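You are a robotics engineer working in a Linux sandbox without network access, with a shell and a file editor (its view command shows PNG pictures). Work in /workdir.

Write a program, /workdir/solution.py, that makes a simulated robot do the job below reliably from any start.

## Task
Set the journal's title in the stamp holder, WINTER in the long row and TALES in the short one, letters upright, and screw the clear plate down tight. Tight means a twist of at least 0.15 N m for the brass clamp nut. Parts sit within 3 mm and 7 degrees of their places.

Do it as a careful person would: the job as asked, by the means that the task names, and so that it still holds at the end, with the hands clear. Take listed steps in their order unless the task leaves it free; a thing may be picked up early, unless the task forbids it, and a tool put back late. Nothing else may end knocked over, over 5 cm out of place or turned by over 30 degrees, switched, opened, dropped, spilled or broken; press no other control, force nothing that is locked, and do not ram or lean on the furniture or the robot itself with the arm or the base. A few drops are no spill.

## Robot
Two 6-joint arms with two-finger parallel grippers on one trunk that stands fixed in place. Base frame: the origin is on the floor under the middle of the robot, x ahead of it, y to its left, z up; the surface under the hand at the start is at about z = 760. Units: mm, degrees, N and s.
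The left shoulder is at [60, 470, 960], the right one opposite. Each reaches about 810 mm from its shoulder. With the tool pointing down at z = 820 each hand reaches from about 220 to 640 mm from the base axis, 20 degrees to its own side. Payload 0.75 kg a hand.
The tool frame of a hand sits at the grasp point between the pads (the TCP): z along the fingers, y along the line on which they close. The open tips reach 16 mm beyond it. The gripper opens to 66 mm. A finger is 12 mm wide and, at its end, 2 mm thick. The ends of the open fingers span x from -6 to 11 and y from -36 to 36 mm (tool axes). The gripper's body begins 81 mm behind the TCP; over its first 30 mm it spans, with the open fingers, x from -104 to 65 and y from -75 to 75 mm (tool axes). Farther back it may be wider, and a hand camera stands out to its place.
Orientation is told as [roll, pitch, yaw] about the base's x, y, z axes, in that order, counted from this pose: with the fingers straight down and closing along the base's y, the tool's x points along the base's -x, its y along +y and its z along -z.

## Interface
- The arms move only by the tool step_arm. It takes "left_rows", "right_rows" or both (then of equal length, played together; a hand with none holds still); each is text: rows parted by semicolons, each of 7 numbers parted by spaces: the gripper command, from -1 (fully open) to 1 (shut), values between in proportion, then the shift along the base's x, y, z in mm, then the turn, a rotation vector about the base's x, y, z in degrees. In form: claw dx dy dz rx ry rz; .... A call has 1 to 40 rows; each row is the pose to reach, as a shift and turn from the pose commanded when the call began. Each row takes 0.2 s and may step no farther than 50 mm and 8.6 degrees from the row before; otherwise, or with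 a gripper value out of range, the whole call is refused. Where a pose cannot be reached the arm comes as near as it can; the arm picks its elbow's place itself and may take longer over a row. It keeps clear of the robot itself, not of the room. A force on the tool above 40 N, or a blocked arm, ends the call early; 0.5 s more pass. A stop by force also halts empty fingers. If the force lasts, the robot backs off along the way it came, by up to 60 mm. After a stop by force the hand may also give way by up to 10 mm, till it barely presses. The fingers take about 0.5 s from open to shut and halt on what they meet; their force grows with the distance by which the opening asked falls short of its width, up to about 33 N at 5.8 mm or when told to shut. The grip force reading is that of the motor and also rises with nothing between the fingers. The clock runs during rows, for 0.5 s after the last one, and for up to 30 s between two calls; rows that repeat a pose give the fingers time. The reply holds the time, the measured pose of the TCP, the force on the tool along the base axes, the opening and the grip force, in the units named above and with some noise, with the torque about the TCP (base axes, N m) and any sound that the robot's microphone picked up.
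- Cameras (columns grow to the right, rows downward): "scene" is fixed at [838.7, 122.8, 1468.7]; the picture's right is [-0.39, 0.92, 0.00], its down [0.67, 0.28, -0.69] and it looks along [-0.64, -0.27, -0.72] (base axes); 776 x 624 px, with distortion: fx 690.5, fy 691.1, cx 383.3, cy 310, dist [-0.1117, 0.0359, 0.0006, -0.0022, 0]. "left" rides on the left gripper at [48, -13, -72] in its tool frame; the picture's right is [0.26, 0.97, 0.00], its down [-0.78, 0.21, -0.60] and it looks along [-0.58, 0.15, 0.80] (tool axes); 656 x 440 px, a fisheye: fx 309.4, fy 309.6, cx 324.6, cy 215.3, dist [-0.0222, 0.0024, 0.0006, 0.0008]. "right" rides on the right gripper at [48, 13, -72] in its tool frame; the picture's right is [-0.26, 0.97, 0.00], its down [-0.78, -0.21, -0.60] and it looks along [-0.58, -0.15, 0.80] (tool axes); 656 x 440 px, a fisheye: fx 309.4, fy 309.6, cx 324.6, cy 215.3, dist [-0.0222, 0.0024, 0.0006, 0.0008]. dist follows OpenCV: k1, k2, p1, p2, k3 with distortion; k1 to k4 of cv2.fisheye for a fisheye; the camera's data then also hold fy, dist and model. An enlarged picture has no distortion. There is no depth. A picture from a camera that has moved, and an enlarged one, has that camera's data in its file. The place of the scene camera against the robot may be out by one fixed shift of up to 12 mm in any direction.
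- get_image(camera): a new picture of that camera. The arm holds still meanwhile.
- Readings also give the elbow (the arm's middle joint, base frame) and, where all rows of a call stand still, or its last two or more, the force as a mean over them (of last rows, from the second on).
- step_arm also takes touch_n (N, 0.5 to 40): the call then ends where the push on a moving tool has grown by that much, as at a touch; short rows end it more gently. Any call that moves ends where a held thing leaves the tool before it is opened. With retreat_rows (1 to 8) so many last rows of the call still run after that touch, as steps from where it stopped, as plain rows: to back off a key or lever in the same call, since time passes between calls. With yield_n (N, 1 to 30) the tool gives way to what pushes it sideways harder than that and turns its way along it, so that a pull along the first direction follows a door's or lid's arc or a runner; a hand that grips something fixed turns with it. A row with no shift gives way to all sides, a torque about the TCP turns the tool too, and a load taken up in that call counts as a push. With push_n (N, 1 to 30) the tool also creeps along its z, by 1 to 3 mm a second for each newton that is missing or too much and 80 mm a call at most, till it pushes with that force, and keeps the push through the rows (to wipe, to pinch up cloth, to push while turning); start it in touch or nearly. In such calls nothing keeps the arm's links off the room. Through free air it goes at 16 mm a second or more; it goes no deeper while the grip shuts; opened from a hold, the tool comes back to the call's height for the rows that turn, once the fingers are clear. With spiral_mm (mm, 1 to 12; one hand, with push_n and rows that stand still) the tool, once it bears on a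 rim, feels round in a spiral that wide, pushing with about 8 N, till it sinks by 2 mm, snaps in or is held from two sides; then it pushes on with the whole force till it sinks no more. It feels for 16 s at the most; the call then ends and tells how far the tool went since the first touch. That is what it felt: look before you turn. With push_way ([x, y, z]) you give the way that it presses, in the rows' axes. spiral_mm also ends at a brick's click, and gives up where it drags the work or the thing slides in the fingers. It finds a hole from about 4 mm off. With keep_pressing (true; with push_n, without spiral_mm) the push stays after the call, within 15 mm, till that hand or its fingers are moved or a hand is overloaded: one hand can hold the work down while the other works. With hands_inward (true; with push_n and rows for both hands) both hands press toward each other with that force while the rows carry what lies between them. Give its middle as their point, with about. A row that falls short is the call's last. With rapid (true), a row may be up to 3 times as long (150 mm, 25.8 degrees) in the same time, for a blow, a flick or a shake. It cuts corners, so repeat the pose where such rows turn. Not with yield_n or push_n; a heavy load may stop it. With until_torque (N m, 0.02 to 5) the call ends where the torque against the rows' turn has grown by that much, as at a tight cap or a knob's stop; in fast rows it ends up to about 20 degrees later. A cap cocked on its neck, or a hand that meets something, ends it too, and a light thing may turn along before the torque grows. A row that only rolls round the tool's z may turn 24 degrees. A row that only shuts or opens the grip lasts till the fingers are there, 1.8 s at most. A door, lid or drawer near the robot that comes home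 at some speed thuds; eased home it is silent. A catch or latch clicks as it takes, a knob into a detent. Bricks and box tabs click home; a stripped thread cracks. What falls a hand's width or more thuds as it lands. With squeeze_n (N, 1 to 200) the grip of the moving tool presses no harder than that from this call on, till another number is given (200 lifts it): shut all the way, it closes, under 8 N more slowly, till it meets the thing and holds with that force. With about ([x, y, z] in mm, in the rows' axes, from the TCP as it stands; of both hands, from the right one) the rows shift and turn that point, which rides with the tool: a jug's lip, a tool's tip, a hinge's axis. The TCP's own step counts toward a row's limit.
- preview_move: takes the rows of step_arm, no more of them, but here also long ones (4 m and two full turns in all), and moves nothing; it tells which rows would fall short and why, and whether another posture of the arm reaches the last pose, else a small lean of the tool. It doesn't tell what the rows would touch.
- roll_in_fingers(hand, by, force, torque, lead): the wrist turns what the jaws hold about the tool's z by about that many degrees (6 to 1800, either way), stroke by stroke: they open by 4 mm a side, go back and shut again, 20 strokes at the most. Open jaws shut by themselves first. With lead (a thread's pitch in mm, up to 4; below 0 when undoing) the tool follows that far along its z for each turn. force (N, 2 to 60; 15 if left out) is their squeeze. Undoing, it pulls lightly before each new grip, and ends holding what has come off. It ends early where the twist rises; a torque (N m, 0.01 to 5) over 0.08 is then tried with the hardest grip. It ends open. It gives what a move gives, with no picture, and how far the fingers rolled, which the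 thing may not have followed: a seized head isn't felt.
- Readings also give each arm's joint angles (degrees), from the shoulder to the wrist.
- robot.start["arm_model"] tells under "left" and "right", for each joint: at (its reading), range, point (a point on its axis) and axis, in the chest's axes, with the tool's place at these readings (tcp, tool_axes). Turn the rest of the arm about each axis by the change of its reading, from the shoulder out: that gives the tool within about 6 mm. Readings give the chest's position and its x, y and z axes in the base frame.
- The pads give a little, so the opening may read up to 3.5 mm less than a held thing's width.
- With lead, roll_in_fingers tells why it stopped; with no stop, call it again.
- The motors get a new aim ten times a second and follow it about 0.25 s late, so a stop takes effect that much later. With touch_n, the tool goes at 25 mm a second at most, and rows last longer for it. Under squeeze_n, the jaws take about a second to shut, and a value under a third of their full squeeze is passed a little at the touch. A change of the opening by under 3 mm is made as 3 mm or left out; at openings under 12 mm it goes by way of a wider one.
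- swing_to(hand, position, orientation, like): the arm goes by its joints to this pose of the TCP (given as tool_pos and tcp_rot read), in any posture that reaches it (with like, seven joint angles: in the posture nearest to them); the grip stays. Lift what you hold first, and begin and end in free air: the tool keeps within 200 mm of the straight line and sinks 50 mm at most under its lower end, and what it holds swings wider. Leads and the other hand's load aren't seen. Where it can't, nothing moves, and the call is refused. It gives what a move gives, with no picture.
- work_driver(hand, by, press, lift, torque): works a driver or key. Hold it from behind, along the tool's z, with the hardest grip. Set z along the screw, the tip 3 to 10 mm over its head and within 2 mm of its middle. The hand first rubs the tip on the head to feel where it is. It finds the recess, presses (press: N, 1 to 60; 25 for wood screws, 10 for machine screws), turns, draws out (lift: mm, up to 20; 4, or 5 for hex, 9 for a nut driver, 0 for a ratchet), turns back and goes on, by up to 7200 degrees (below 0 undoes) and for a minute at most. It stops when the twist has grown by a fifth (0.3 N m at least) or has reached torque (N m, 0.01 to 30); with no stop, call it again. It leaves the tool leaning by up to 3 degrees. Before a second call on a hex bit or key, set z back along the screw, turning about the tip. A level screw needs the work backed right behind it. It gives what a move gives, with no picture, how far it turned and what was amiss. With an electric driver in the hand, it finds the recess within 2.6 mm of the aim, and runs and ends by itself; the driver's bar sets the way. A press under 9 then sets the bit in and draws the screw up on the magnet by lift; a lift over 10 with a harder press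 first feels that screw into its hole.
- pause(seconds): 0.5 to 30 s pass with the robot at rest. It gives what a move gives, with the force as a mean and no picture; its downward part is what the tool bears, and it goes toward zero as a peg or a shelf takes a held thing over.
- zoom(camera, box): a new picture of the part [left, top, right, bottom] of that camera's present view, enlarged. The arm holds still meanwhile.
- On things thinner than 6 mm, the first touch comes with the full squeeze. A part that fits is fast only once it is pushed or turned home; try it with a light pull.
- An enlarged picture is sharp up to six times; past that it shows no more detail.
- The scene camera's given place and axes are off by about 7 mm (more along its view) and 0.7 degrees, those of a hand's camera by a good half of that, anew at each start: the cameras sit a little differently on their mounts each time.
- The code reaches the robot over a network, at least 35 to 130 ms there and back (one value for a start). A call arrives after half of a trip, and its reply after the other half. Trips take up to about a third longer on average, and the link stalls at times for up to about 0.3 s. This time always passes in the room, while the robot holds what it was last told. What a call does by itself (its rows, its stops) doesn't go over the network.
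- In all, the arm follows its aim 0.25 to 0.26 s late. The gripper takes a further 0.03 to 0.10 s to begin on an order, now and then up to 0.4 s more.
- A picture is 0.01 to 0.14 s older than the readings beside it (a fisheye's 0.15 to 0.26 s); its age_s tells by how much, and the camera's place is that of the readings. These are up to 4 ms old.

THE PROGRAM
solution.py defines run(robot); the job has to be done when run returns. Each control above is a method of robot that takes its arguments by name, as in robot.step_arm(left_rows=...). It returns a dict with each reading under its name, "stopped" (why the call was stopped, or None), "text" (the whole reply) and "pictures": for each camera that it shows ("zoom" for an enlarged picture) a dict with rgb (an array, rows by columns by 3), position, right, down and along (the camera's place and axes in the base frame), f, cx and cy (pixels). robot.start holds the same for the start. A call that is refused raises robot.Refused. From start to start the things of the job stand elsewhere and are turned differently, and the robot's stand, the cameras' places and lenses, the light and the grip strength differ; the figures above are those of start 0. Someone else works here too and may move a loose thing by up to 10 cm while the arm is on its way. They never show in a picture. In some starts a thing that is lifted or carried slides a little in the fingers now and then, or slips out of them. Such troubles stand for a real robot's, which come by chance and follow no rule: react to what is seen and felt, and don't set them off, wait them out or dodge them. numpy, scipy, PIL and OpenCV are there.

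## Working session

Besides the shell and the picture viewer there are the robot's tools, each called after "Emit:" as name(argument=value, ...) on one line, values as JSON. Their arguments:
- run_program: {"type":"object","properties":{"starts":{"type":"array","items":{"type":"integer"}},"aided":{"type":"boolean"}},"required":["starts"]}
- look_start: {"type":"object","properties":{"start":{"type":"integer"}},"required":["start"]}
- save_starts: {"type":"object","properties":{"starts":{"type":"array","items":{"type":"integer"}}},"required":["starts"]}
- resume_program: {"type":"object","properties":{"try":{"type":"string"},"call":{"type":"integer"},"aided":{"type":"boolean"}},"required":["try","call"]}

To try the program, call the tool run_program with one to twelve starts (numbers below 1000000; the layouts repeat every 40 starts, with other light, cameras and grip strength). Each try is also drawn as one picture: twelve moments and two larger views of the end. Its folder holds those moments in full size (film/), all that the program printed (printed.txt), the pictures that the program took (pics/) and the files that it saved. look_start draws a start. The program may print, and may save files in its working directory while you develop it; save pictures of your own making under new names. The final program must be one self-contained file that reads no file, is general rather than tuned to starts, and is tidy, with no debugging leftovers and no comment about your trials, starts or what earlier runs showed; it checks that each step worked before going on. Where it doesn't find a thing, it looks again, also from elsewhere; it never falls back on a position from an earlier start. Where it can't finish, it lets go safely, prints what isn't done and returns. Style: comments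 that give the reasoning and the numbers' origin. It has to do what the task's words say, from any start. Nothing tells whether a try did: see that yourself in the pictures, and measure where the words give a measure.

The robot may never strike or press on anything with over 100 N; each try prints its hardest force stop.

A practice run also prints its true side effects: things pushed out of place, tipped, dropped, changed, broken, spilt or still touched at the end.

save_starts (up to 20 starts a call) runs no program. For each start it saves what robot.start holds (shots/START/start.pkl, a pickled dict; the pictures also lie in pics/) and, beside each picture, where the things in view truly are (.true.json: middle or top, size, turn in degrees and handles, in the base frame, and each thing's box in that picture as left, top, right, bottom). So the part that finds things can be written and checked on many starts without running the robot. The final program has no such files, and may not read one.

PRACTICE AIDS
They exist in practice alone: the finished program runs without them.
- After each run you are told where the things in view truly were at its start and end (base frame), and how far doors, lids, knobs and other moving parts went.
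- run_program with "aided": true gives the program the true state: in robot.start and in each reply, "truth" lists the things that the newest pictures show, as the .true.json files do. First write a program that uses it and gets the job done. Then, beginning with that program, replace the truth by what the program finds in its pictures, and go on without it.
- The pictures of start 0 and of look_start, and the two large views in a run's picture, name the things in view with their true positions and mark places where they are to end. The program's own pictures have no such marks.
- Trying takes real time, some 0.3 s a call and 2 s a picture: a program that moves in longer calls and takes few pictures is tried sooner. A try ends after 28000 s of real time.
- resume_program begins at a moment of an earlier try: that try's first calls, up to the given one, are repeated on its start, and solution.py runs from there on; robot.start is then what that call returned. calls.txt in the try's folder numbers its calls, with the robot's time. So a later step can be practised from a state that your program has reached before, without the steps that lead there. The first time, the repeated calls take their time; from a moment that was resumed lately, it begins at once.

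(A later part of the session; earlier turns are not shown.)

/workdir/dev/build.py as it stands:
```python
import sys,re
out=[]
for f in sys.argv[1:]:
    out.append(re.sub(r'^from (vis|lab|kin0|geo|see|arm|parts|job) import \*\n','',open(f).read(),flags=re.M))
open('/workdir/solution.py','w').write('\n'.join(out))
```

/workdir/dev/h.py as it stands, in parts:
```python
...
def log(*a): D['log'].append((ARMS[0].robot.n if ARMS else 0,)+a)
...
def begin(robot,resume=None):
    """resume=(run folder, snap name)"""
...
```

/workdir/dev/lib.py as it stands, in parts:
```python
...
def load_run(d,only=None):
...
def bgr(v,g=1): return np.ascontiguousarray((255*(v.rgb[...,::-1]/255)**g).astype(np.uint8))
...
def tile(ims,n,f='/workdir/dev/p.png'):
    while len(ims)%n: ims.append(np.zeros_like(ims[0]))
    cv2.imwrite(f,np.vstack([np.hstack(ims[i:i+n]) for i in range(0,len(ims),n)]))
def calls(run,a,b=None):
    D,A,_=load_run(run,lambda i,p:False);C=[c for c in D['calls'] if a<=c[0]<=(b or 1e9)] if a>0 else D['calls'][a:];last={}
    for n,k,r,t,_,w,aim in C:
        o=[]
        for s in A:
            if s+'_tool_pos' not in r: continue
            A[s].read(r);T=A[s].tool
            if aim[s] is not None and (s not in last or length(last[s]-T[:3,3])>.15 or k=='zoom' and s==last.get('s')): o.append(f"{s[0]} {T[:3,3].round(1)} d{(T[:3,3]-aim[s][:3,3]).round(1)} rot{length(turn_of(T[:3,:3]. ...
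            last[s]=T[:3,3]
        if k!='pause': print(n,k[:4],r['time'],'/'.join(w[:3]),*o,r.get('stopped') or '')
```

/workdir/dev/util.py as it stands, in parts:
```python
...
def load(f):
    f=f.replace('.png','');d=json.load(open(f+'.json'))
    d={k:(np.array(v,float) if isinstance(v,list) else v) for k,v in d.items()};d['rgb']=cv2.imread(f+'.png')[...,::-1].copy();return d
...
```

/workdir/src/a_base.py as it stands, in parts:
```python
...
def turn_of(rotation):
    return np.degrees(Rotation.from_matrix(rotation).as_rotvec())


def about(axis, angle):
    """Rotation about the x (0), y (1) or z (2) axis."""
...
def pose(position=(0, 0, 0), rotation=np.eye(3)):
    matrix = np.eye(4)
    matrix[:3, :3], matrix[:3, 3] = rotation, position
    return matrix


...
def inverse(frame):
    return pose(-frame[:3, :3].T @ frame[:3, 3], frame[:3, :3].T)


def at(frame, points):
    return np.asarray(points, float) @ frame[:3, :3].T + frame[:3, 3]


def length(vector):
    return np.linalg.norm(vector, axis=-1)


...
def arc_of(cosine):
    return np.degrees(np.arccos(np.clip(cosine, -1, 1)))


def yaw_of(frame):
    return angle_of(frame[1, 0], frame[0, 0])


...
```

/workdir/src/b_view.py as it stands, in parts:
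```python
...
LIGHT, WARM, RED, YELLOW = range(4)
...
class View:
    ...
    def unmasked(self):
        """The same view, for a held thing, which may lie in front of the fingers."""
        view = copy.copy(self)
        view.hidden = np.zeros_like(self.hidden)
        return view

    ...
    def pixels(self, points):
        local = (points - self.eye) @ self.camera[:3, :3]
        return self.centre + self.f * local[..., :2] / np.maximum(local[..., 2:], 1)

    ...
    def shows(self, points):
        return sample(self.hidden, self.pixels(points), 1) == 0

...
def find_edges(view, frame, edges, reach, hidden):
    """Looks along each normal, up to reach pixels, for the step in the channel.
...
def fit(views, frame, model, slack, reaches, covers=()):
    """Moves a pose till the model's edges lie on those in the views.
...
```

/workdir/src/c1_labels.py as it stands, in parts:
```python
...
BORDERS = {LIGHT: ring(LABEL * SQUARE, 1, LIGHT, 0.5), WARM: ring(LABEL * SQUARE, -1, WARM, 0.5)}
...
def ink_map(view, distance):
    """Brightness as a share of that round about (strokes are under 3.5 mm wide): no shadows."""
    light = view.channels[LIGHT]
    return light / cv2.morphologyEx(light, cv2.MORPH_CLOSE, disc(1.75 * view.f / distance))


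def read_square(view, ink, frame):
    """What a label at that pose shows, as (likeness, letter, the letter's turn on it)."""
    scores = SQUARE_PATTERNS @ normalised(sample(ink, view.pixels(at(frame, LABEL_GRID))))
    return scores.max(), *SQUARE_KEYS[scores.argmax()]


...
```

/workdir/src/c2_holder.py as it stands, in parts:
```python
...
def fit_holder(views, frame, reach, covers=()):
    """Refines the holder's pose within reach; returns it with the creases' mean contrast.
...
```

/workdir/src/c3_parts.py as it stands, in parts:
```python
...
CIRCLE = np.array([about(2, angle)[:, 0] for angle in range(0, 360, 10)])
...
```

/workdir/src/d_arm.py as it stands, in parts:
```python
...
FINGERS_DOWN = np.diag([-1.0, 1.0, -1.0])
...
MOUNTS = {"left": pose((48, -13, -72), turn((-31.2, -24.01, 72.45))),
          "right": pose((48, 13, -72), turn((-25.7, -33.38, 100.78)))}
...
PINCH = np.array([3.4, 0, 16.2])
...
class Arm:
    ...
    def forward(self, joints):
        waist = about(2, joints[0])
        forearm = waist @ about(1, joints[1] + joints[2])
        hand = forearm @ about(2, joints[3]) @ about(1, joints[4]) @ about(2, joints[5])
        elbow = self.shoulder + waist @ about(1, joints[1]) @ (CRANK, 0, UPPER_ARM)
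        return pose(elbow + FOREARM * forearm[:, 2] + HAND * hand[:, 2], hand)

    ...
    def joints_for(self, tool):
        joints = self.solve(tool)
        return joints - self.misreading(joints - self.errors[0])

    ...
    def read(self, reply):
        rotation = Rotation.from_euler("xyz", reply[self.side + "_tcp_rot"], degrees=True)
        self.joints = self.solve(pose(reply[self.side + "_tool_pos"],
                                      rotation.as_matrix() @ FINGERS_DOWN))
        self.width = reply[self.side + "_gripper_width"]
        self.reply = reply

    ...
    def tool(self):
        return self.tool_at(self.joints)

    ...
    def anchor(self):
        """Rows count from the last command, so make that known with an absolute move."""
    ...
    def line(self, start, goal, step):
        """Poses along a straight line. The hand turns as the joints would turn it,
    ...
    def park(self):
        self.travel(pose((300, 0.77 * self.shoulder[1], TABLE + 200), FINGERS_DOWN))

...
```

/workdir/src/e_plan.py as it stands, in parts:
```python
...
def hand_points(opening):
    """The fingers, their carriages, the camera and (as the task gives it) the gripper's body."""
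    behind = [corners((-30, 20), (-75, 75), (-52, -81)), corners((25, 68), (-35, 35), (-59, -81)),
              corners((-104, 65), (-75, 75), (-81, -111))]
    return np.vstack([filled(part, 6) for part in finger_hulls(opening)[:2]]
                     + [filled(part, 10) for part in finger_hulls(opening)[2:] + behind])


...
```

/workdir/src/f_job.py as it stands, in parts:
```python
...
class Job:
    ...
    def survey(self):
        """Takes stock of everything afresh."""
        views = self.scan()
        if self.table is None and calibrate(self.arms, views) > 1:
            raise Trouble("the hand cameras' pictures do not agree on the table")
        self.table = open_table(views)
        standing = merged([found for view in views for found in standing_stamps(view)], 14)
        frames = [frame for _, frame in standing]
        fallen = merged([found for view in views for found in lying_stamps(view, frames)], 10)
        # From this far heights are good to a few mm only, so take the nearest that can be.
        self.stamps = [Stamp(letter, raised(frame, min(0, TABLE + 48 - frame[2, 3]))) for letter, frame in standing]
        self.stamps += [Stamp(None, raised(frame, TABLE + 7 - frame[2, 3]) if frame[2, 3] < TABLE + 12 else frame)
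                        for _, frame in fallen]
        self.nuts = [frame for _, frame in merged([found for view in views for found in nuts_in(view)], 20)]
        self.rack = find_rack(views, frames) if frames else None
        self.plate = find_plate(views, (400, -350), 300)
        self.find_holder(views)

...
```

View /workdir/dev/p.png

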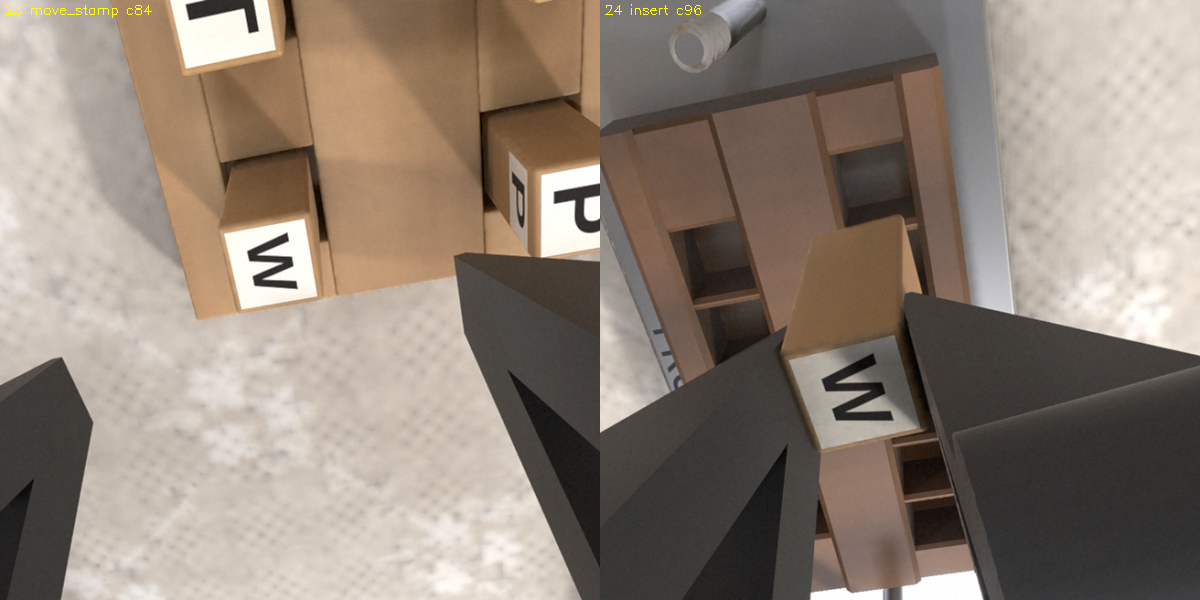

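```bash
cd /workdir/dev; sed -i "s/print(n,k\[:4\],r\['time'\]/print(n,k[:4],r.get('time','')/" lib.py; cat > t.py <<'EOF'
from lib import *
calls('013_start0',-10);calls('013_start28',-42)
D,A,_=load_run('013_start28',lambda i,p:False)
for l in D['log']:
    if l[1]=='local': print(l[0],round(l[2],3),l[3][:3,3],round(yaw_of(l[3]),2),l[4][:3,3],turn_of(FINGERS_DOWN@l[4][:3,:3]))
EOF
python3 t.py; cat > t2.py <<'EOF'
from lib import *
D,A,V=load_run('013_start4',lambda i,p:i==24);v=V[0];m=[l for l in D['log'] if l[1]=='move'][-1];expected=v.tool@inverse(m[5])
view, ink = v.unmasked(), ink_map(v, length(expected[:3, 3] - v.eye))
pinch = view.tool @ pose(PINCH)
guesses = [pinch @ pose((x, 0, z), about(1, swing)) @ inverse(pinch) @ expected for x in range(-9, 10) for z in range(-9, 13, 3) for swing in range(-32, 33, 8)]
guesses.sort(key=lambda guess: -read_square(view, ink, guess)[0])
slack = np.r_[3, 3, 3, 0.5 + 15 * abs(view.tool[:3, 1] @ expected[:3, :3])]
for guess in guesses[:6]:
    frame, share, _ = fit([view], guess, label_border, slack, (1.0, 0.6, 0.3));print(read_square(view,ink,guess),(inverse(expected)@guess)[:3,3],share,read_square(view,ink,frame),(inverse(expected)@frame)[:3,3],turn_of((inverse(expected)@frame)[:3,:3]))
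EOF
python3 t2.py
```

```text
637 step 1191.9 glide/travel/move_stamp l [247.   -3.8 846. ] d[-0.7 -0.3  4. ] rot0.1 w50.9 F[-4.0, 7.0, -1.6] r [ 298.7 -360.1  964.3] d[-1.3  1.8  4.3] rot0.1 w22.7 F[-0.2, -0.9, -0.2] 
639 zoom  move_stamp/move_stamp/set_letters 
640 step 1198.7 glide/travel/move_stamp l [227.3  11.  844.7] d[-1.1  0.5  0.7] rot0.4 w50.9 F[0.5, 2.3, -1.1] 
641 step 1200.1 grip/move_stamp/move_stamp l [227.1  10.8 844.8] d[-1.3  0.3  0.8] rot0.3 w22.7 F[-0.3, 2.0, -1.7] 
642 step 1201.3 glide/settle/take l [227.7  10.6 826.7] d[-0.6  0.1 26.7] rot0.2 w22.7 F[-0.2, -0.8, 3.0] 
643 step 1202.6 glide/settle/take l [225.9  14.2 823. ] d[-2.5  3.8 22.9] rot1.8 w22.7 F[-0.4, -4.0, -0.3] 
644 step 1203.8 glide/settle/take l [224.8  17.3 824. ] d[-3.6  6.8 24. ] rot2.9 w22.7 F[1.3, -3.5, -2.4] 
645 step 1205.0 glide/settle/take l [222.8  20.  825. ] d[-5.6  9.5 25. ] rot3.8 w22.7 F[0.5, -3.8, -0.7] 
646 step 1206.3 glide/settle/take l [222.   22.9 825.3] d[-6.4 12.5 25.3] rot4.6 w22.7 F[0.3, -4.1, -1.2] 
274 step 511.3 glide/lower/insert l [309.3 372.  960.4] d[ 9.3 10.1  0.4] rot8.8 w66.0 F[-0.4, 0.8, 0.1] r [ 527.5 -115.3  824.3] d[ 0.6 -0.3  1.4] rot0.7 w12.9 F[-6.3, -2.3, -0.2] 
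275 step 512.5 glide/lower/insert r [ 527.4 -115.5  820.6] d[ 0.5 -0.5  0.7] rot0.4 w12.9 F[3.0, 1.1, 0.7] 
276 step 513.9 glide/lower/insert r [ 527.2 -114.9  819.8] d[0.4 0.  2.9] rot0.7 w12.9 F[-1.7, 0.1, 0.0] 
277 step 515.1 glide/lower/insert r [ 527.4 -114.7  819.4] d[0.6 0.2 5.5] rot0.7 w12.9 F[-0.1, -1.9, 4.5] 
278 step 515.9 lower/insert/move_stamp r [ 527.2 -114.8  819. ] d[0.4 0.1 0.1] rot0.7 w12.9 F[1.6, 1.1, -1.0] 
279 step 518.2 glide/insert/move_stamp r [ 526.6 -115.1  839.9] d[-0.2 -0.2  1. ] rot0.5 w12.9 F[0.2, 0.7, -1.5] 
280 step 520.6 glide/travel/insert r [ 525.9 -117.6  867.8] d[-0.9 -2.7  3. ] rot0.3 w12.9 F[-6.1, -2.3, -1.1] 
282 zoom  insert/move_stamp/move_stamp 
283 step 523.9 glide/insert/move_stamp r [ 524.8 -119.1  853.3] d[-1.8 -4.2 -1.6] rot0.5 w12.9 F[-1.8, -1.2, -1.7] 
284 step 525.5 glide/lower/insert r [ 526.2 -118.1  848.2] d[-0.4 -3.2 -0.7] rot0.2 w12.9 F[1.4, -0.2, -1.7] 
285 step 526.9 glide/lower/insert r [ 525.  -119.   840.5] d[-1.6 -4.1 -2.4] rot0.3 w12.9 F[0.8, -0.2, -1.7] 
286 step 528.3 glide/lower/insert r [ 525.8 -118.5  837.5] d[-0.8 -3.6  0.6] rot0.3 w12.9 F[-5.4, -3.2, -1.4] 
287 step 529.7 glide/lower/insert r [ 527.  -118.2  833. ] d[ 0.3 -3.3  1.2] rot0.3 w12.9 F[-0.6, 0.4, -2.0] 
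288 step 531.7 glide/settle/insert r [ 526.5 -117.4  832.4] d[-0.1 -2.5  0.6] rot0.1 w12.9 F[4.3, 1.7, -1.4] 
289 step 533.7 glide/settle/insert r [ 524.8 -116.9  830.9] d[-1.9 -2.  -1. ] rot0.4 w12.9 F[1.4, 0.3, -1.0] 
290 step 535.8 glide/settle/insert r [ 526.5 -116.1  830. ] d[-0.2 -1.2 -1.9] rot0.7 w12.9 F[1.5, 0.3, -1.7] 
291 step 537.8 glide/settle/insert r [ 526.5 -114.6  832.9] d[-0.1  0.3  1. ] rot0.8 w12.9 F[-4.4, -2.0, -1.4] 
292 step 539.0 glide/lower/insert r [ 527.5 -115.4  831.1] d[ 0.8 -0.5  2.3] rot0.9 w12.9 F[-3.4, -0.5, -0.9] 
293 step 540.2 glide/lower/insert r [ 527.1 -115.3  825.5] d[ 0.4 -0.4 -0.4] rot0.8 w12.9 F[1.9, 1.2, -1.6] 
294 step 541.4 glide/lower/insert r [ 527.5 -114.9  823.8] d[0.8 0.  1. ] rot0.9 w12.9 F[-3.6, -1.3, -0.6] 
295 step 542.6 glide/lower/insert r [ 527.1 -115.   820.7] d[ 0.4 -0.1  0.8] rot0.8 w12.9 F[-2.8, -0.4, -0.5] 
296 step 543.8 glide/lower/insert r [ 527.  -114.5  820.1] d[0.3 0.4 3.2] rot0.9 w12.9 F[-6.7, -4.4, -0.5] 
297 step 544.6 lower/insert/move_stamp r [ 526.7 -114.5  820.5] d[0.  0.4 0.9] rot0.8 w12.9 F[-5.3, -1.9, -1.3] 
298 step 546.9 glide/insert/move_stamp r [ 527.4 -115.3  842.1] d[ 0.8 -0.4  2.5] rot1.0 w12.9 F[1.6, 0.5, -0.4] 
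299 step 549.5 glide/travel/insert r [ 525.6 -117.4  863.7] d[-1.  -2.5 -1.1] rot0.3 w12.9 F[9.6, 4.6, -1.1] 
301 zoom  insert/move_stamp/move_stamp 
302 step 552.7 glide/insert/move_stamp r [ 524.9 -118.   855.1] d[-1.9 -2.9  0.3] rot0.3 w12.9 F[-5.0, -1.9, -1.5] 
303 step 554.2 glide/lower/insert r [ 524.1 -117.8  846.7] d[-2.7 -2.8 -2.1] rot0.6 w12.9 F[-3.0, -0.4, -1.5] 
304 step 555.6 glide/lower/insert r [ 524.7 -118.   842. ] d[-2.1 -2.9 -0.8] rot0.2 w12.9 F[-2.7, -1.2, -2.0] 
305 step 557.0 glide/lower/insert r [ 525.8 -117.2  839. ] d[-1.  -2.2  2.2] rot0.2 w12.9 F[-5.9, -3.3, -0.3] 
306 step 558.5 glide/lower/insert r [ 525.1 -116.8  832.4] d[-1.8 -1.8  0.5] rot0.5 w12.9 F[0.8, 0.5, -0.6] 
307 step 560.6 glide/settle/insert r [ 525.1 -117.7  832.8] d[-1.7 -2.6  1. ] rot0.2 w12.9 F[-5.3, -2.2, -0.2] 
308 step 562.6 glide/settle/insert r [ 525.3 -117.   829.8] d[-1.5 -1.9 -2.1] rot0.5 w12.9 F[-4.4, -2.2, -2.0] 
309 step 564.6 glide/settle/insert r [ 526.3 -115.6  833. ] d[-0.5 -0.5  1.2] rot0.8 w12.9 F[-5.0, -1.6, -0.4] 
310 step 565.8 glide/lower/insert r [ 526.9 -115.5  829.3] d[ 0.1 -0.4  0.5] rot0.7 w12.9 F[-5.5, -2.7, -0.4] 
311 step 567.0 glide/lower/insert r [ 528.3 -115.   826.3] d[1.4 0.1 0.5] rot0.9 w12.9 F[-4.7, -2.5, -1.2] 
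312 step 568.2 glide/lower/insert r [ 528.5 -115.   824.8] d[1.7 0.  2. ] rot1.1 w12.9 F[0.4, 0.3, -0.7] 
313 step 569.5 glide/lower/insert r [ 528.2 -114.6  822.9] d[1.4 0.4 3.1] rot1.1 w12.9 F[0.3, 0.3, 1.2] 
314 step 570.3 lower/insert/move_stamp r [ 528.2 -114.4  822.9] d[1.4 0.6 0.5] rot1.1 w12.9 F[0.6, 0.5, -1.0] 
315 step 572.6 glide/insert/move_stamp r [ 528.8 -114.2  843.5] d[2.  0.9 1. ] rot1.1 w12.9 F[6.7, 3.5, -1.4] 
100 0.134 [0.7 0.3 0. ] 0.15 [9.08 0.23 5.63] [  0.   -30.6   -0.19]
113 0.132 [ 0.  -0.3  0. ] 0.1 [9.08 0.23 5.62] [  0.03 -30.66  -0.27]
150 0.107 [ 0.  -0.1  0. ] 0.0 [10.72  0.15  4.99] [  0.12 -30.7   -0.42]
167 0.108 [-0.2 -0.   0. ] 0.0 [10.74  0.19  4.96] [  0.14 -30.54  -0.49]
187 0.107 [0.4 0.2 0. ] -0.15 [10.73  0.2   4.98] [  0.11 -30.31  -0.51]
205 0.107 [-0.5  0.   0. ] 0.0 [10.73  0.2   4.98] [  0.07 -30.24  -0.51]
243 0.123 [0.2 0.1 0. ] 0.0 [12.07  0.34  3.15] [  0.21 -32.65  -0.94]
261 0.125 [-0.1  0.1  0. ] 0.0 [12.04  0.33  3.22] [  0.07 -31.57  -0.81]
282 0.129 [-0.1 -0.1  0. ] 0.15 [12.06  0.31  3.24] [ -0.03 -31.55  -0.61]
301 0.127 [0.2 0.1 0. ] -0.1 [12.06  0.26  3.26] [ -0.06 -31.77  -0.51]
(np.float32(0.92156994), 'W', 0) [0. 0. 0.] 0.5543478260869565 (np.float32(0.88859767), 'W', 0) [0.01 0.02 0.23] [-0.08  2.47  0.24]
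(np.float32(0.9043339), 'W', 0) [ 0.19  0.   -0.13] 0.532608695652174 (np.float32(0.8893746), 'W', 0) [0.05 0.01 0.15] [-0.12  2.21  0.22]
(np.float32(0.86342305), 'W', 0) [ 0.42  0.   -0.5 ] 0.5217391304347826 (np.float32(0.88974816), 'W', 0) [ 0.1  -0.    0.05] [-0.15  1.96  0.19]
(np.float32(0.85201705), 'W', 0) [ 1.11  0.   -1.98] 0.41304347826086957 (np.float32(0.8278975), 'W', 0) [ 2.12 -0.29 -4.3 ] [  0.01 -48.01   0.13]
(np.float32(0.84798276), 'W', 0) [ 0.71 -0.   -1.12] 0.5978260869565217 (np.float32(0.5380191), 'N', 0) [ 1.53 -0.03 -0.6 ] [-0.09 14.33  0.21]
(np.float32(0.75224876), 'W', 0) [-1.81  0.    2.87] 0.5217391304347826 (np.float32(0.88942164), 'W', 0) [-0.23  0.09  0.68] [-0.09  2.79  0.18]
```

```bash
cd /workdir/dev; cat >> t2.py <<'EOF'
ims=[]
for ch in (WARM,LIGHT):
    frame, share, _ = fit([view], guesses[0], lambda *_:BORDERS[ch], slack, (1.0, 0.6, 0.3));print(ch,share,(inverse(expected)@frame)[:3,3],turn_of((inverse(expected)@frame)[:3,:3]))
    tg,nr,w,seen=find_edges(view,frame,BORDERS[ch],3,view.hidden);c=view.pixels(frame[:3,3]).astype(int);x0,y0=c-110
    im=bgr(v) if ch==LIGHT else cv2.cvtColor(np.uint8(np.clip(v.channels[WARM]*250+60,0,255)),cv2.COLOR_GRAY2BGR)
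    im=cv2.resize(im[y0:y0+220,x0:x0+220],None,fx=3,fy=3)
    for p,q in zip(tg,w): cv2.circle(im,tuple(((p-(x0,y0)+.5)*3).astype(int).tolist()),2,(0,255,0) if q else (0,0,255),-1)
    ims.append(im)
tile(ims,2)
EOF
python3 t2.py | tail -2
```

```text
1 0.5543478260869565 [0.01 0.02 0.23] [-0.08  2.47  0.24]
0 0.532608695652174 [ 0.35 -0.08 -0.41] [-0.07  2.68  0.22]
```

View /workdir/dev/p.png

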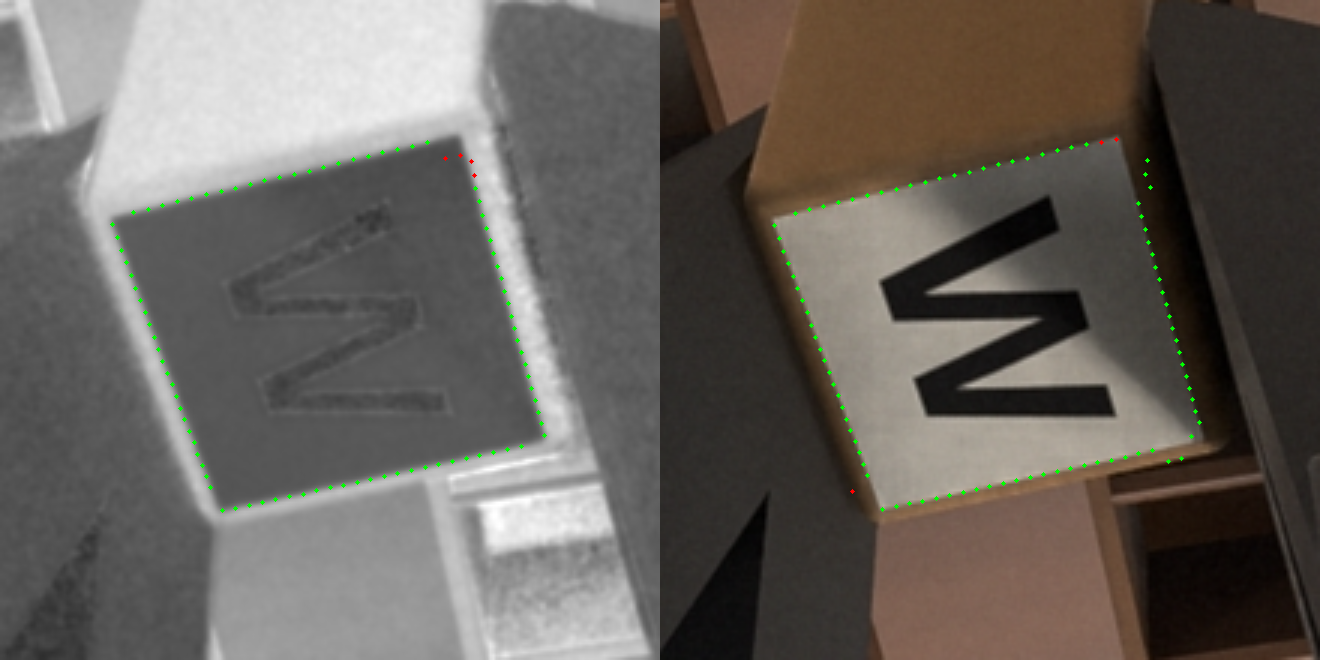

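```bash
cd /workdir/dev; cat > t3.py <<'EOF'
exec(open('t2.py').read().split("for guess in guesses[:6]")[0])
for sl in [(3,3,3,.5,15,.5),(3,3,3,3,15,3),(3,3,3,15,15,15)]:
  for rs in [(1,.6,.3),(1,1,1,.6,.6,.3)]:
    frame, share, _ = fit([view], guesses[0], label_border, sl, rs);print(sl,len(rs),share,(inverse(expected)@frame)[:3,3],turn_of((inverse(expected)@frame)[:3,:3]))
print(A['right'].errors,inverse(MOUNTS['right'])@A['right'].mount)
calls('013_start4',83,96)
EOF
python3 t3.py
```

```text
(3, 3, 3, 0.5, 15, 0.5) 3 0.5543478260869565 [0.01 0.02 0.23] [-0.08  2.47  0.24]
(3, 3, 3, 0.5, 15, 0.5) 6 0.5434782608695652 [0.   0.02 0.24] [-0.08  2.45  0.24]
(3, 3, 3, 3, 15, 3) 3 1.0 [ 0.47 -0.11 -0.65] [0.26 0.64 4.07]
(3, 3, 3, 3, 15, 3) 6 1.0 [ 0.47 -0.11 -0.66] [0.25 0.64 4.07]
(3, 3, 3, 15, 15, 15) 3 1.0 [ 0.45 -0.11 -0.62] [0.4  0.66 4.14]
(3, 3, 3, 15, 15, 15) 6 1.0 [ 0.46 -0.11 -0.63] [0.39 0.66 4.14]
[[ 0.37  0.3  -0.02 -1.33 -1.81  2.17]
 [-0.12 -0.15  0.08 -0.02  0.09 -0.01]
 [ 0.05 -0.1  -0.05 -0.36 -0.   -0.02]] [[ 1.    0.06  0.04 -0.17]
 [-0.06  1.   -0.    4.65]
 [-0.04  0.    1.   -1.57]
 [ 0.    0.    0.    1.  ]]
84 zoom  move_stamp/move_stamp/set_letters 
85 step 210.3 grip/move_stamp/move_stamp 
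86 step 212.3 glide/settle/take r [330.1 -89.1 832.6] d[-1.   0.   0.5] rot0.1 w23.0 F[1.9, 1.0, 0.1] 
87 step 213.7 glide/lower/take r [330.8 -89.8 827.6] d[-0.3 -0.7  0. ] rot0.2 w23.0 F[-0.1, 0.2, 0.1] 
88 step 215.0 glide/lower/take r [331.2 -89.5 823. ] d[ 0.2 -0.4 -0.1] rot0.2 w23.0 F[-0.1, 0.1, -1.2] 
89 step 216.4 glide/lower/take r [331.9 -89.5 819.1] d[ 0.8 -0.3  0.5] rot0.2 w23.0 F[2.3, 3.2, -0.6] 
90 step 217.7 glide/lower/take r [331.  -89.3 815.3] d[-0.1 -0.2  1.1] rot0.1 w23.0 F[-3.5, -4.6, -0.3] 
91 step 218.9 glide/lower/take r [331.7 -89.  812.1] d[0.7 0.1 1. ] rot0.2 w23.0 F[-1.4, -0.7, 0.3] 
92 step 220.2 grip/take/move_stamp r [331.7 -88.7 812.1] d[0.7 0.4 1. ] rot0.3 w12.7 F[2.5, 2.7, 0.6] 
93 step 222.4 glide/take/move_stamp r [331.6 -89.4 832.5] d[ 0.5 -0.3 -0.6] rot0.1 w12.7 F[0.8, 0.6, -2.0] 
94 step 226.1 glide/travel/insert r [ 464.6 -203.2  872.2] d[ 0.3 -0.6  0.4] rot0.0 w12.7 F[1.2, 1.2, -0.7] 
96 zoom  insert/move_stamp/move_stamp 
```

```bash
cd /workdir/dev; cat > t.py <<'EOF'
from lib import *
for run in ('013_start0','013_start28','013_start4'):
    D,A,_=load_run(run,lambda i,p:False);n0=D['snaps']['survey']['n'];a=A['right'];R=[];prev=None
    print(run,[ (s,A[s].errors[0].round(1),turn_of(A[s].mount[:3,:3]@MOUNTS[s][:3,:3].T).round(1)) for s in A])
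    for n,k,r,t,_,w,aim in D['calls']:
        if n<=n0 or k!='step_arm': continue
        a.read(r);q=a.joints_for(aim['right'])
        if prev is not None and length(q-prev)>.01 and w[1]=='travel' or w[1]=='look_at': R.append(np.r_[n,length(aim['right'][:2,3]-a.shoulder[:2]),q-prev,a.joints-q])
        prev=q
    R=np.array(R)
    if run=='013_start28': print(R[:,[0,1,2,8,9,10,11,12,13]].round(2))
    for j in range(6):
        d=R[:,2+j];e=R[:,8+j];print(j,'+',e[d>1].mean().round(2),e[d>1].std().round(2),(d>1).sum(),'-',e[d<-1].mean().round(2),e[d<-1].std().round(2),(d<-1).sum())
EOF
python3 t.py 2>&1 | grep -v -i warn | grep -v "ret =" | grep -v arrmean
```

```text
  d=R[:,2+j];e=R[:,8+j];print(j,'+',e[d>1].mean().round(2),e[d>1].std().round(2),(d>1).sum(),'-',e[d<-1].mean().round(2),e[d<-1].std().round(2),(d<-1).sum())
013_start0 [('left', array([ 0.5,  0.1,  0.3, -1.3,  1.1,  1.6]), array([ 0. , -0.3,  0.1])), ('right', array([-1. , -0.2,  0.3,  3.4, -0.7,  1.2]), array([ 0. ,  0.2, -0.4]))]
0 + 0.11 0.07 9 - 0.21 0.25 16
1 + -0.32 0.27 10 - -0.36 0.16 16
2 + 0.11 0.3 12 - -0.03 0.46 13
3 + -0.08 0.11 7 - -0.03 0.09 3
4 + 0.36 0.43 13 - 0.18 0.3 11
5 + 0.25 0.16 13 - 0.33 0.22 13
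013_start28 [('left', array([ -2.1,   1.3,  -1.3,   7.1,   0.4, -10.4]), array([-0.2, -0.7, 11. ])), ('right', array([ 0.3,  0.1, -0.1,  0.1, -2. ,  2.7]), array([0.2, 0.1, 0.3]))]
[[ 98.   621.78 -17.87  -0.23  -0.52   0.95   0.01  -0.4   -0.28]
 [111.   621.21   0.    -0.01   0.02   0.25  -0.03  -0.17  -0.21]
 [136.   660.38  22.99   0.19   0.04  -0.84  -0.19   0.56   0.19]
 [148.   592.7  -27.51  -0.23  -0.35   0.18  -0.05   0.06  -0.07]
 [165.   592.16   0.     0.01  -0.05   0.06  -0.15   0.07  -0.12]
 [185.   592.24   0.    -0.22   0.08   0.04  -0.03   0.13  -0.19]
 [203.   592.12   0.    -0.15  -0.53   0.72   0.03   0.07  -0.38]
 [227.   632.44  25.54   0.16  -0.5    0.88   0.27  -0.29  -0.51]
 [241.   587.74 -19.38  -0.23  -0.51   0.87   0.04  -0.23  -0.22]
 [259.   586.44   0.    -0.04  -0.19   0.36  -0.01  -0.03  -0.19]
 [280.   586.51   0.    -0.22  -0.56   0.44  -0.03   0.37  -0.38]
 [299.   586.39   0.    -0.13  -0.29   0.68  -0.1   -0.17  -0.47]]
0 + 0.17 0.02 2 - -0.23 0.0 3
1 + -0.33 0.26 3 - -0.3 0.22 8
2 + 0.53 0.34 2 - 0.36 0.5 10
3 + -0.01 0.05 2 - -0.01 0.14 6
4 + -0.03 0.2 10 - 0.14 0.42 2
5 + -0.25 0.2 9 - -0.19 0.09 3
013_start4 [('left', array([-0.6,  0.5, -0.9,  0.6, -2. , -2.9]), array([ 0.2,  0. , -0.1])), ('right', array([ 0.4,  0.3, -0. , -1.3, -1.8,  2.2]), array([ 0.3,  0.3, -4.3]))]
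0 + nan nan 0 - -0.08 0.0 1
1 + nan nan 0 - nan nan 0
2 + nan nan 0 - -0.03 0.0 1
3 + nan nan 0 - nan nan 0
4 + 0.09 0.0 1 - nan nan 0
5 + nan nan 0 - -0.05 0.0 1
```

```bash
cd /workdir/dev; cat > t2.py <<'EOF'
from lib import *
D,A,_=load_run('013_start0',lambda i,p:False);a=A['right'];pk=None
for l in D['log']:
    if l[1]=='move': n0=l[0];k=l[2];side=l[3];lean=arc_of(-(l[4]@l[5])[2,2]);loc=[]
    if l[1]=='local': loc.append((round(l[2],2),l[3][:2,3].round(1)))
    if l[1]=='moved':
        d=inverse(l[4])@l[3];C=[c for c in D['calls'] if n0<c[0]<=l[0]]
        print(k,side,round(lean),'calls',l[0]-n0,'settles',sum('settle' in c[5] and 'take' in c[5] for c in C),sum('settle' in c[5] and 'insert' in c[5] for c in C),loc,d[:3,3].round(1),round(yaw_of(d),1))
EOF
python3 t2.py
```

```text
W right 0 calls 36 settles 3 1 [(np.float64(0.11), array([ 0.2, -0.4]))] [ 0.4 -0.3  0.4] 0.4
N right 30 calls 37 settles 2 3 [(np.float64(0.11), array([0.3, 0.4]))] [-0.2  0.9  0.8] 0.3
T right 15 calls 53 settles 2 4 [(np.float64(0.11), array([-0.5, -0.2])), (np.float64(0.11), array([-0. ,  0.3]))] [-0.6 -0.5  0.8] 0.1
E right 15 calls 38 settles 2 3 [(np.float64(0.1), array([-0.1, -0.5]))] [ 0.4 -0.3  0.9] 0.0
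T right 0 calls 36 settles 2 2 [(np.float64(0.11), array([0.2, 0.1]))] [ 0.1 -0.1  0.2] -0.0
I left 0 calls 28 settles 2 0 [] [0.5 0.8 0.8] -0.1
I right 0 calls 38 settles 3 2 [(np.float64(0.1), array([ 0.1, -0.2]))] [-0.5  0.5  0.5] -0.1
R left 0 calls 27 settles 1 0 [] [0.6 0.7 0.7] 0.1
R right 0 calls 38 settles 3 2 [(np.float64(0.1), array([-0.1,  0.2]))] [-0.5  0.9  0.4] -0.1
A left 0 calls 28 settles 2 0 [] [ 0.2 -0.2  0.8] 0.1
A right 0 calls 39 settles 1 5 [(np.float64(0.12), array([-0.1, -0.1]))] [-0.  -0.   0.6] 0.1
E left 0 calls 29 settles 3 0 [] [-0.7 -1.3  0.5] -0.2
E right 0 calls 38 settles 3 2 [(np.float64(0.12), array([0.2, 0.2]))] [0.4 0.6 0.5] -0.1
S left 0 calls 27 settles 1 0 [] [0.2 0.4 0.8] -0.1
S right 0 calls 38 settles 3 2 [(np.float64(0.1), array([ 1. , -0.3]))] [0.  0.3 0.6] 0.3
None left 0 calls 25 settles 2 0 [] [0. 0. 0.] 0.0
```

```bash
cd /workdir/dev; python3 - <<'EOF'
import pickle,numpy as np
np.set_printoptions(precision=2,suppress=True,linewidth=200)
D=pickle.load(open('/workdir/runs/013_start0/log.pkl','rb'))
c=[c for c in D['calls'] if c[0]==642][0];print(c[6]['left'],c[2].keys(),c[2]['left_joint angles'],c[2]['left_elbow'])
print([c[3] for c in D['calls'] if c[3]][:3])
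EOF
grep -n "" /workdir/runs/013_start0/calls.txt | sed -n '640,644p' | cut -c1-600
```

```text
[[ -0.62   0.49   0.62 228.36]
 [  0.35   0.87  -0.35  10.44]
 [ -0.71   0.    -0.71 800.04]
 [  0.     0.     0.     1.  ]] dict_keys(['stopped', 'time', 'left_tool_pos', 'left_tcp_rot', 'left_ft_force', 'left_torque', 'left_gripper_width', 'left_finger_force', 'left_joint angles', 'left_elbow', 'left hand out of reach, approached as far as the arm can', 'right_tool_pos', 'right_tcp_rot', 'right_ft_force', 'right_torque', 'right_gripper_width', 'right_finger_force', 'right_joint angles', 'right_elbow', "left joints allow a turn about the tool's z of", 'chest position', 'chest axes']) [84.0, 29.1, 0.0, 110.2, -76.6, 35.6, 117.3] [81.1, 273.0, 1193.0]
['time: 0.8\nleft_tool_pos: [264.5, 117.1, 1089.0]\nleft_tcp_rot: [1.0, 0.6, -0.2]\nleft_ft_force: [-1.0, 0.4, -1.3]\nleft_torque: [0.11, -0.03, 0.03]\nleft_gripper_width: 65.9\nleft_finger_force: 0.1\nleft_joint angles: [59.9, 10.9, 0.0, 70.4, 0.0, 99.9, 59.6]\nleft_elbow: [118.2, 369.9, 1242.9]\nright_tool_pos: [333.7, -114.1, 1024.4]\nright_tcp_rot: [-0.8, 0.5, 0.2]\nright_ft_force: [-0.4, -0.6, -0.6]\nright_torque: [0.06, 0.02, 0.0]\nright_gripper_width: 65.9\nright_finger_force: 0.0\nright_joint angles: [52.5, 18.7, 0.0, 71.6, -0.1, 90.8, 52.2]\nright_elbow: [152.9, -349.0, 1225.0]\nchest position: [0.2, 0.1, 959.9]\nchest axes: [[1.0, 0.0, 0.0], [0.0, 1.0, 0.0], [0.0, 0.0, 1.0]]', 'time: 5.3\nleft_tool_pos: [300.9, 361.5, 960.9]\nleft_tcp_rot: [-0.1, 0.0, 0.0]\nleft_ft_force: [2.6, -2.3, 0.8]\nleft_torque: [0.03, 0.22, 0.02]\nleft_gripper_width: 65.9\nleft_finger_force: 0.0\nleft_joint angles: [24.2, -14.4, 0.0, 124.8, 0.1, 69.6, 24.1]\nleft_elbow: [43.9, 476.9, 1265.0]\nright_tool_pos: [333.5, -115.3, 1024.5]\nright_tcp_rot: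 [-1.2, 0.6, 0.2]\nright_ft_force: [0.0, 0.1, -2.3]\nright_torque: [0.07, -0.07, 0.0]\nright_gripper_width: 65.9\nright_finger_force: 0.1\nright_joint angles: [52.5, 18.7, 0.0, 71.6, -0.2, 91.1, 52.2]\nright_elbow: [152.9, -349.0, 1225.0]\nchest position: [0.2, 0.1, 959.9]\nchest axes: [[1.0, 0.0, 0.0], [0.0, 1.0, 0.0], [0.0, 0.0, 1.0]]']
640:640 1198.7 s step_arm
641:641 1200.1 s step_arm
642:642 1201.3 s step_arm
643:643 1202.6 s step_arm
644:644 1203.8 s step_arm
```

```bash
cd /workdir/dev; cat > e6.py <<'EOF'
def run(robot):
    job=begin(robot);a=job.left;a.anchor();a.park();o=a.forward(a.command);out=[]
    def prev(T,txt=False):
        row=np.r_[-1,T[:3,3]-o[:3,3],turn_of(T[:3,:3]@o[:3,:3].T)];r=robot.preview_move(left_rows=' '.join('%.2f'%v for v in row))
        if txt: print(r['text'][:500],[k for k in r])
        return r['text']
    R=np.array([[-.62,.49,.62],[.35,.87,-.35],[-.71,0,-.71]]);R=Rotation.from_matrix(R).as_matrix()
    prev(pose((228,10,800),R),True);good=prev(pose((300,10,850),R),True)
    for y in (10,150):
      for h,l in((0,0),(180,0),(90,0),(-90,0),(-30,45),(-90,45),(-90,-45),(150,-45),(0,20)):
        R=about(2,h)@about(1,-l)@FINGERS_DOWN
        for z in(800,850,900):
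            lo,hi=60,300
            for _ in range(6):
                m=(lo+hi)/2
                if 'short' in prev(pose((m,y,z),R)) : lo=m
                else: hi=m
            out.append((y,h,l,z,hi,prev(pose((lo,y,z),R))))
    pickle.dump(out,open('o.pkl','wb'))
EOF
python3 build.py ../src/*.py h.py e6.py
```

```text
(no output)
```

Emit:
run_program(starts=[0])

```text
start 0: the program ran to its end; ended at 54 s after 382 calls; force stops 0; side effects: none; picture: runs/014_start0/film.png
truly, at the start (base frame, mm): letter a stamp middle [446.0, 147.0, 781.0], turned -137.0 degrees; letter e stamp middle [487.0, 72.0, 781.0], turned 144.0 degrees; letter e stamp middle [416.0, 51.0, 787.0], turned -90.0 degrees; letter i stamp middle [370.0, 153.0, 787.0], turned -90.0 degrees; letter l stamp middle [448.0, 89.0, 767.0], turned 92.0 degrees; letter n stamp middle [370.0, 119.0, 787.0], turned -85.0 degrees; letter r stamp middle [324.0, 153.0, 787.0], turned -90.0 degrees; letter s stamp middle [324.0, 119.0, 787.0], turned -90.0 degrees; letter t stamp middle [324.0, 85.0, 787.0], turned -90.0 degrees; letter t stamp middle [324.0, 51.0, 787.0], turned -90.0 degrees; letter w stamp middle [324.0, 17.0, 787.0], turned -90.0 degrees; clear clamp plate middle [406.0, -358.0, 779.0], turned -86.0 degrees; brass clamp nut middle [325.0, -346.0, 775.0], turned -117.0 degrees; brass clamp nut middle [338.0, -418.0, 775.0], turned -139.0 degrees; letter p stamp middle [370.0, 17.0, 787.0], turned -90.0 degrees; stamp holder middle [440.0, -140.0, 793.0], turned -90.0 degrees
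truly, at the end (base frame, mm): letter a stamp middle [446.0, 147.0, 781.0], turned -137.0 degrees; letter e stamp middle [487.0, 72.0, 781.0], turned 144.0 degrees; letter e stamp middle [416.0, 51.0, 787.0], turned -90.0 degrees; letter i stamp middle [370.0, 153.0, 787.0], turned -90.0 degrees; letter l stamp middle [448.0, 89.0, 767.0], turned 92.0 degrees; letter n stamp middle [370.0, 119.0, 787.0], turned -85.0 degrees; letter r stamp middle [324.0, 153.0, 787.0], turned -90.0 degrees; letter s stamp middle [324.0, 119.0, 787.0], turned -90.0 degrees; letter t stamp middle [324.0, 85.0, 787.0], turned -90.0 degrees; letter t stamp middle [324.0, 51.0, 787.0], turned -90.0 degrees; letter w stamp middle [324.0, 17.0, 787.0], turned -90.0 degrees; clear clamp plate middle [406.0, -358.0, 779.0], turned -86.0 degrees; brass clamp nut middle [325.0, -346.0, 775.0], turned -117.0 degrees; brass clamp nut middle [338.0, -418.0, 775.0], turned -139.0 degrees; letter p stamp middle [370.0, 17.0, 787.0], turned -90.0 degrees; stamp holder middle [440.0, -140.0, 793.0], turned -90.0 degrees
left hand would fall short: row 1 (row 1: the arm would meet the robot's body; short by 51.0 mm and 7.0 degrees; no clear posture reaches the last pose from here) ['stopped', 'text', 'left hand would fall short', 'pictures']
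every row is in reach ['stopped', 'text', 'every row is in reach', 'pictures']
```

```bash
cd /workdir/dev; cat > t.py <<'EOF'
from lib import *
import re
o=pickle.load(open('/workdir/runs/014_start0/o.pkl','rb'))
for y,h,l,z,x,t in o:
    R=about(2,h)@about(1,-l)@FINGERS_DOWN;T=pose((x,y,z),R);P=at(T,hand_points(66));m=re.search(r'row 1: (.{0,40})',t)
    print(y,h,l,z,round(x),m and m.group(1),[round(P[P[:,2]<zz,0].min(initial=999)) for zz in(830,860,890,920,2000)],at(T,(0,0,-200)).round())
D=pickle.load(open('/workdir/runs/014_start0/log.pkl','rb'));print({k:(v if k not in('arm_model','text') else '') for k,v in D['start'].items() if not k.startswith(('left','right'))})
EOF
python3 t.py
```

```text
10 0 0 800 199 the arm would meet the robot's body; sho [182, 131, 131, 131, 131] [ 199.   10. 1000.]
10 0 0 850 188 the arm would meet the robot's body; sho [999, 175, 168, 120, 120] [ 188.   10. 1050.]
10 0 0 900 64 None [999, 999, 54, 49, -4] [  64.   10. 1100.]
10 180 0 800 199 the arm would meet the robot's body; sho [179, 169, 95, 95, 95] [ 199.   10. 1000.]
10 180 0 850 184 the arm would meet the robot's body; sho [999, 172, 154, 154, 80] [ 184.   10. 1050.]
10 180 0 900 64 None [999, 999, 60, 48, -40] [  64.   10. 1100.]
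10 90 0 800 236 the arm would meet the robot's body; sho [181, 133, 133, 133, 133] [ 236.   10. 1000.]
10 90 0 850 214 the arm would meet the robot's body; sho [999, 168, 111, 111, 111] [ 214.   10. 1050.]
10 90 0 900 86 joint 6 at its end (1 is at the shoulder [999, 999, 49, 35, -17] [  86.   10. 1100.]
10 -90 0 800 236 the arm would meet the robot's body; sho [181, 133, 133, 133, 133] [ 236.   10. 1000.]
10 -90 0 850 214 the arm would meet the robot's body; sho [999, 168, 111, 111, 111] [ 214.   10. 1050.]
10 -90 0 900 64 None [999, 999, 27, 13, -39] [  64.   10. 1100.]
10 -30 45 800 281 the arm would meet the robot's body; sho [141, 136, 136, 136, 136] [159.  81. 941.]
10 -30 45 850 195 the arm would meet the robot's body; sho [999, 86, 50, 50, 50] [ 73.  81. 991.]
10 -30 45 900 64 None [999, 999, 42, -68, -82] [ -59.   81. 1041.]
10 -90 45 800 240 the arm would meet the robot's body; sho [137, 137, 137, 137, 137] [240. 151. 941.]
10 -90 45 850 214 the arm would meet the robot's body; sho [999, 111, 111, 111, 111] [214. 151. 991.]
10 -90 45 900 64 None [999, 999, 24, -39, -39] [  64.  151. 1041.]
10 -90 -45 800 300 joint 2 at its end (1 is at the shoulder [197, 197, 197, 197, 197] [ 300. -131.  941.]
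10 -90 -45 850 300 the arm would meet the other arm; short  [999, 197, 197, 197, 197] [ 300. -131.  991.]
10 -90 -45 900 300 the arm would meet the other arm; short  [999, 999, 225, 197, 197] [ 300. -131. 1041.]
10 150 -45 800 300 joint 6 at its end (1 is at the shoulder [131, 131, 131, 131, 131] [178.  81. 941.]
10 150 -45 850 300 joint 6 at its end (1 is at the shoulder [999, 131, 131, 131, 131] [178.  81. 991.]
10 150 -45 900 300 joint 6 at its end (1 is at the shoulder [999, 999, 145, 131, 131] [ 178.   81. 1041.]
10 0 20 800 221 the arm would meet the robot's body; sho [191, 130, 122, 122, 122] [153.  10. 988.]
10 0 20 850 184 the arm would meet the robot's body; sho [999, 166, 97, 90, 85] [ 115.   10. 1038.]
10 0 20 900 64 None [999, 999, 59, 41, -35] [  -5.   10. 1088.]
150 0 0 800 199 the arm would meet the robot's body; sho [182, 131, 131, 131, 131] [ 199.  150. 1000.]
150 0 0 850 188 the arm would meet the robot's body; sho [999, 175, 168, 120, 120] [ 188.  150. 1050.]
150 0 0 900 64 None [999, 999, 54, 49, -4] [  64.  150. 1100.]
150 180 0 800 199 the arm would meet the robot's body; sho [179, 169, 95, 95, 95] [ 199.  150. 1000.]
150 180 0 850 180 the arm would meet the robot's body; sho [999, 168, 150, 150, 76] [ 180.  150. 1050.]
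150 180 0 900 64 None [999, 999, 60, 48, -40] [  64.  150. 1100.]
150 90 0 800 236 the arm would meet the robot's body; sho [181, 133, 133, 133, 133] [ 236.  150. 1000.]
150 90 0 850 214 the arm would meet the robot's body; sho [999, 168, 111, 111, 111] [ 214.  150. 1050.]
150 90 0 900 79 joint 6 at its end (1 is at the shoulder [999, 999, 42, 28, -24] [  79.  150. 1100.]
150 -90 0 800 236 the arm would meet the robot's body; sho [181, 133, 133, 133, 133] [ 236.  150. 1000.]
150 -90 0 850 214 the arm would meet the robot's body; sho [999, 168, 111, 111, 111] [ 214.  150. 1050.]
150 -90 0 900 64 None [999, 999, 27, 13, -39] [  64.  150. 1100.]
150 -30 45 800 278 the arm would meet the robot's body; sho [137, 132, 132, 132, 132] [155. 221. 941.]
150 -30 45 850 195 the arm would meet the robot's body; sho [999, 86, 50, 50, 50] [ 73. 221. 991.]
150 -30 45 900 64 None [999, 999, 42, -68, -82] [ -59.  221. 1041.]
150 -90 45 800 240 the arm would meet the robot's body; sho [137, 137, 137, 137, 137] [240. 291. 941.]
150 -90 45 850 214 the arm would meet the robot's body; sho [999, 111, 111, 111, 111] [214. 291. 991.]
150 -90 45 900 82 the arm can't take that pose from this p [999, 999, 43, -20, -20] [  82.  291. 1041.]
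150 -90 -45 800 240 the arm would meet the robot's body; sho [137, 137, 137, 137, 137] [240.   9. 941.]
150 -90 -45 850 64 None [999, -39, -39, -39, -39] [ 64.   9. 991.]
150 -90 -45 900 64 None [999, 999, -11, -39, -39] [  64.    9. 1041.]
150 150 -45 800 300 joint 4 at its end (1 is at the shoulder [131, 131, 131, 131, 131] [178. 221. 941.]
150 150 -45 850 296 the arm can't take that pose from this p [999, 127, 127, 127, 127] [174. 221. 991.]
150 150 -45 900 300 joint 6 at its end (1 is at the shoulder [999, 999, 145, 131, 131] [ 178.  221. 1041.]
150 0 20 800 221 the arm would meet the robot's body; sho [191, 130, 122, 122, 122] [153. 150. 988.]
150 0 20 850 184 the arm would meet the robot's body; sho [999, 166, 97, 90, 85] [ 115.  150. 1038.]
150 0 20 900 64 None [999, 999, 59, 41, -35] [  -5.  150. 1088.]Traceback (most recent call last):
  File "/workdir/dev/t.py", line 7, in <module>
    D=pickle.load(open('/workdir/runs/014_start0/log.pkl','rb'));print({k:(v if k not in('arm_model','text') else '') for k,v in D['start'].items() if not k.startswith(('left','right'))})
                  ~~~~^^^^^^^^^^^^^^^^^^^^^^^^^^^^^^^^^^^^^^^^^
FileNotFoundError: [Errno 2] No such file or directory: '/workdir/runs/014_start0/log.pkl'
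```

```bash
cd /workdir/dev; cat > t.py <<'EOF'
from lib import *
ims=[]
for run in('013_start0','013_start28'):
    D,A,V=load_run(run,lambda i,p:p['tag'] in('insert','find_holder'));H=D['snaps']['survey']['job']['holder']
    for v in V:
        h,c=fit_holder([v],H,3)
        for sx in(-1,1):
            P=at(h,(sx*75,0,66));p=v.pixels(P)
            if (p>45).all() and (p<610).all() and v.shows(P[None])[0] and len(ims)<24:
                x0,y0=p.astype(int)-45;im=bgr(v,.7)[y0:y0+90,x0:x0+90];im=cv2.resize(im,None,fx=2.5,fy=2.5,interpolation=cv2.INTER_CUBIC)
                for q in v.pixels(at(h,3*CIRCLE[::2]+(sx*75,0,66))): cv2.circle(im,tuple(((q-(x0,y0)+.5)*2.5).astype(int).tolist()),1,(0,255,0),-1)
                q=v.pixels(at(h,[(sx*75,0,66),(sx*78,0,66),(sx*75,0,63)]));q=((q-(x0,y0)+.5)*2.5).astype(int).tolist();cv2.line(im,q[0],q[1],(0,0,255));cv2.line(im,q[0],q[2],(255,0,0))
                cv2.putText(im,f'{v.index} {sx}',(2,12),0,.4,(0,255,255));ims.append(im)
tile(ims,6)
EOF
python3 t.py
```

```text
(no output)
```

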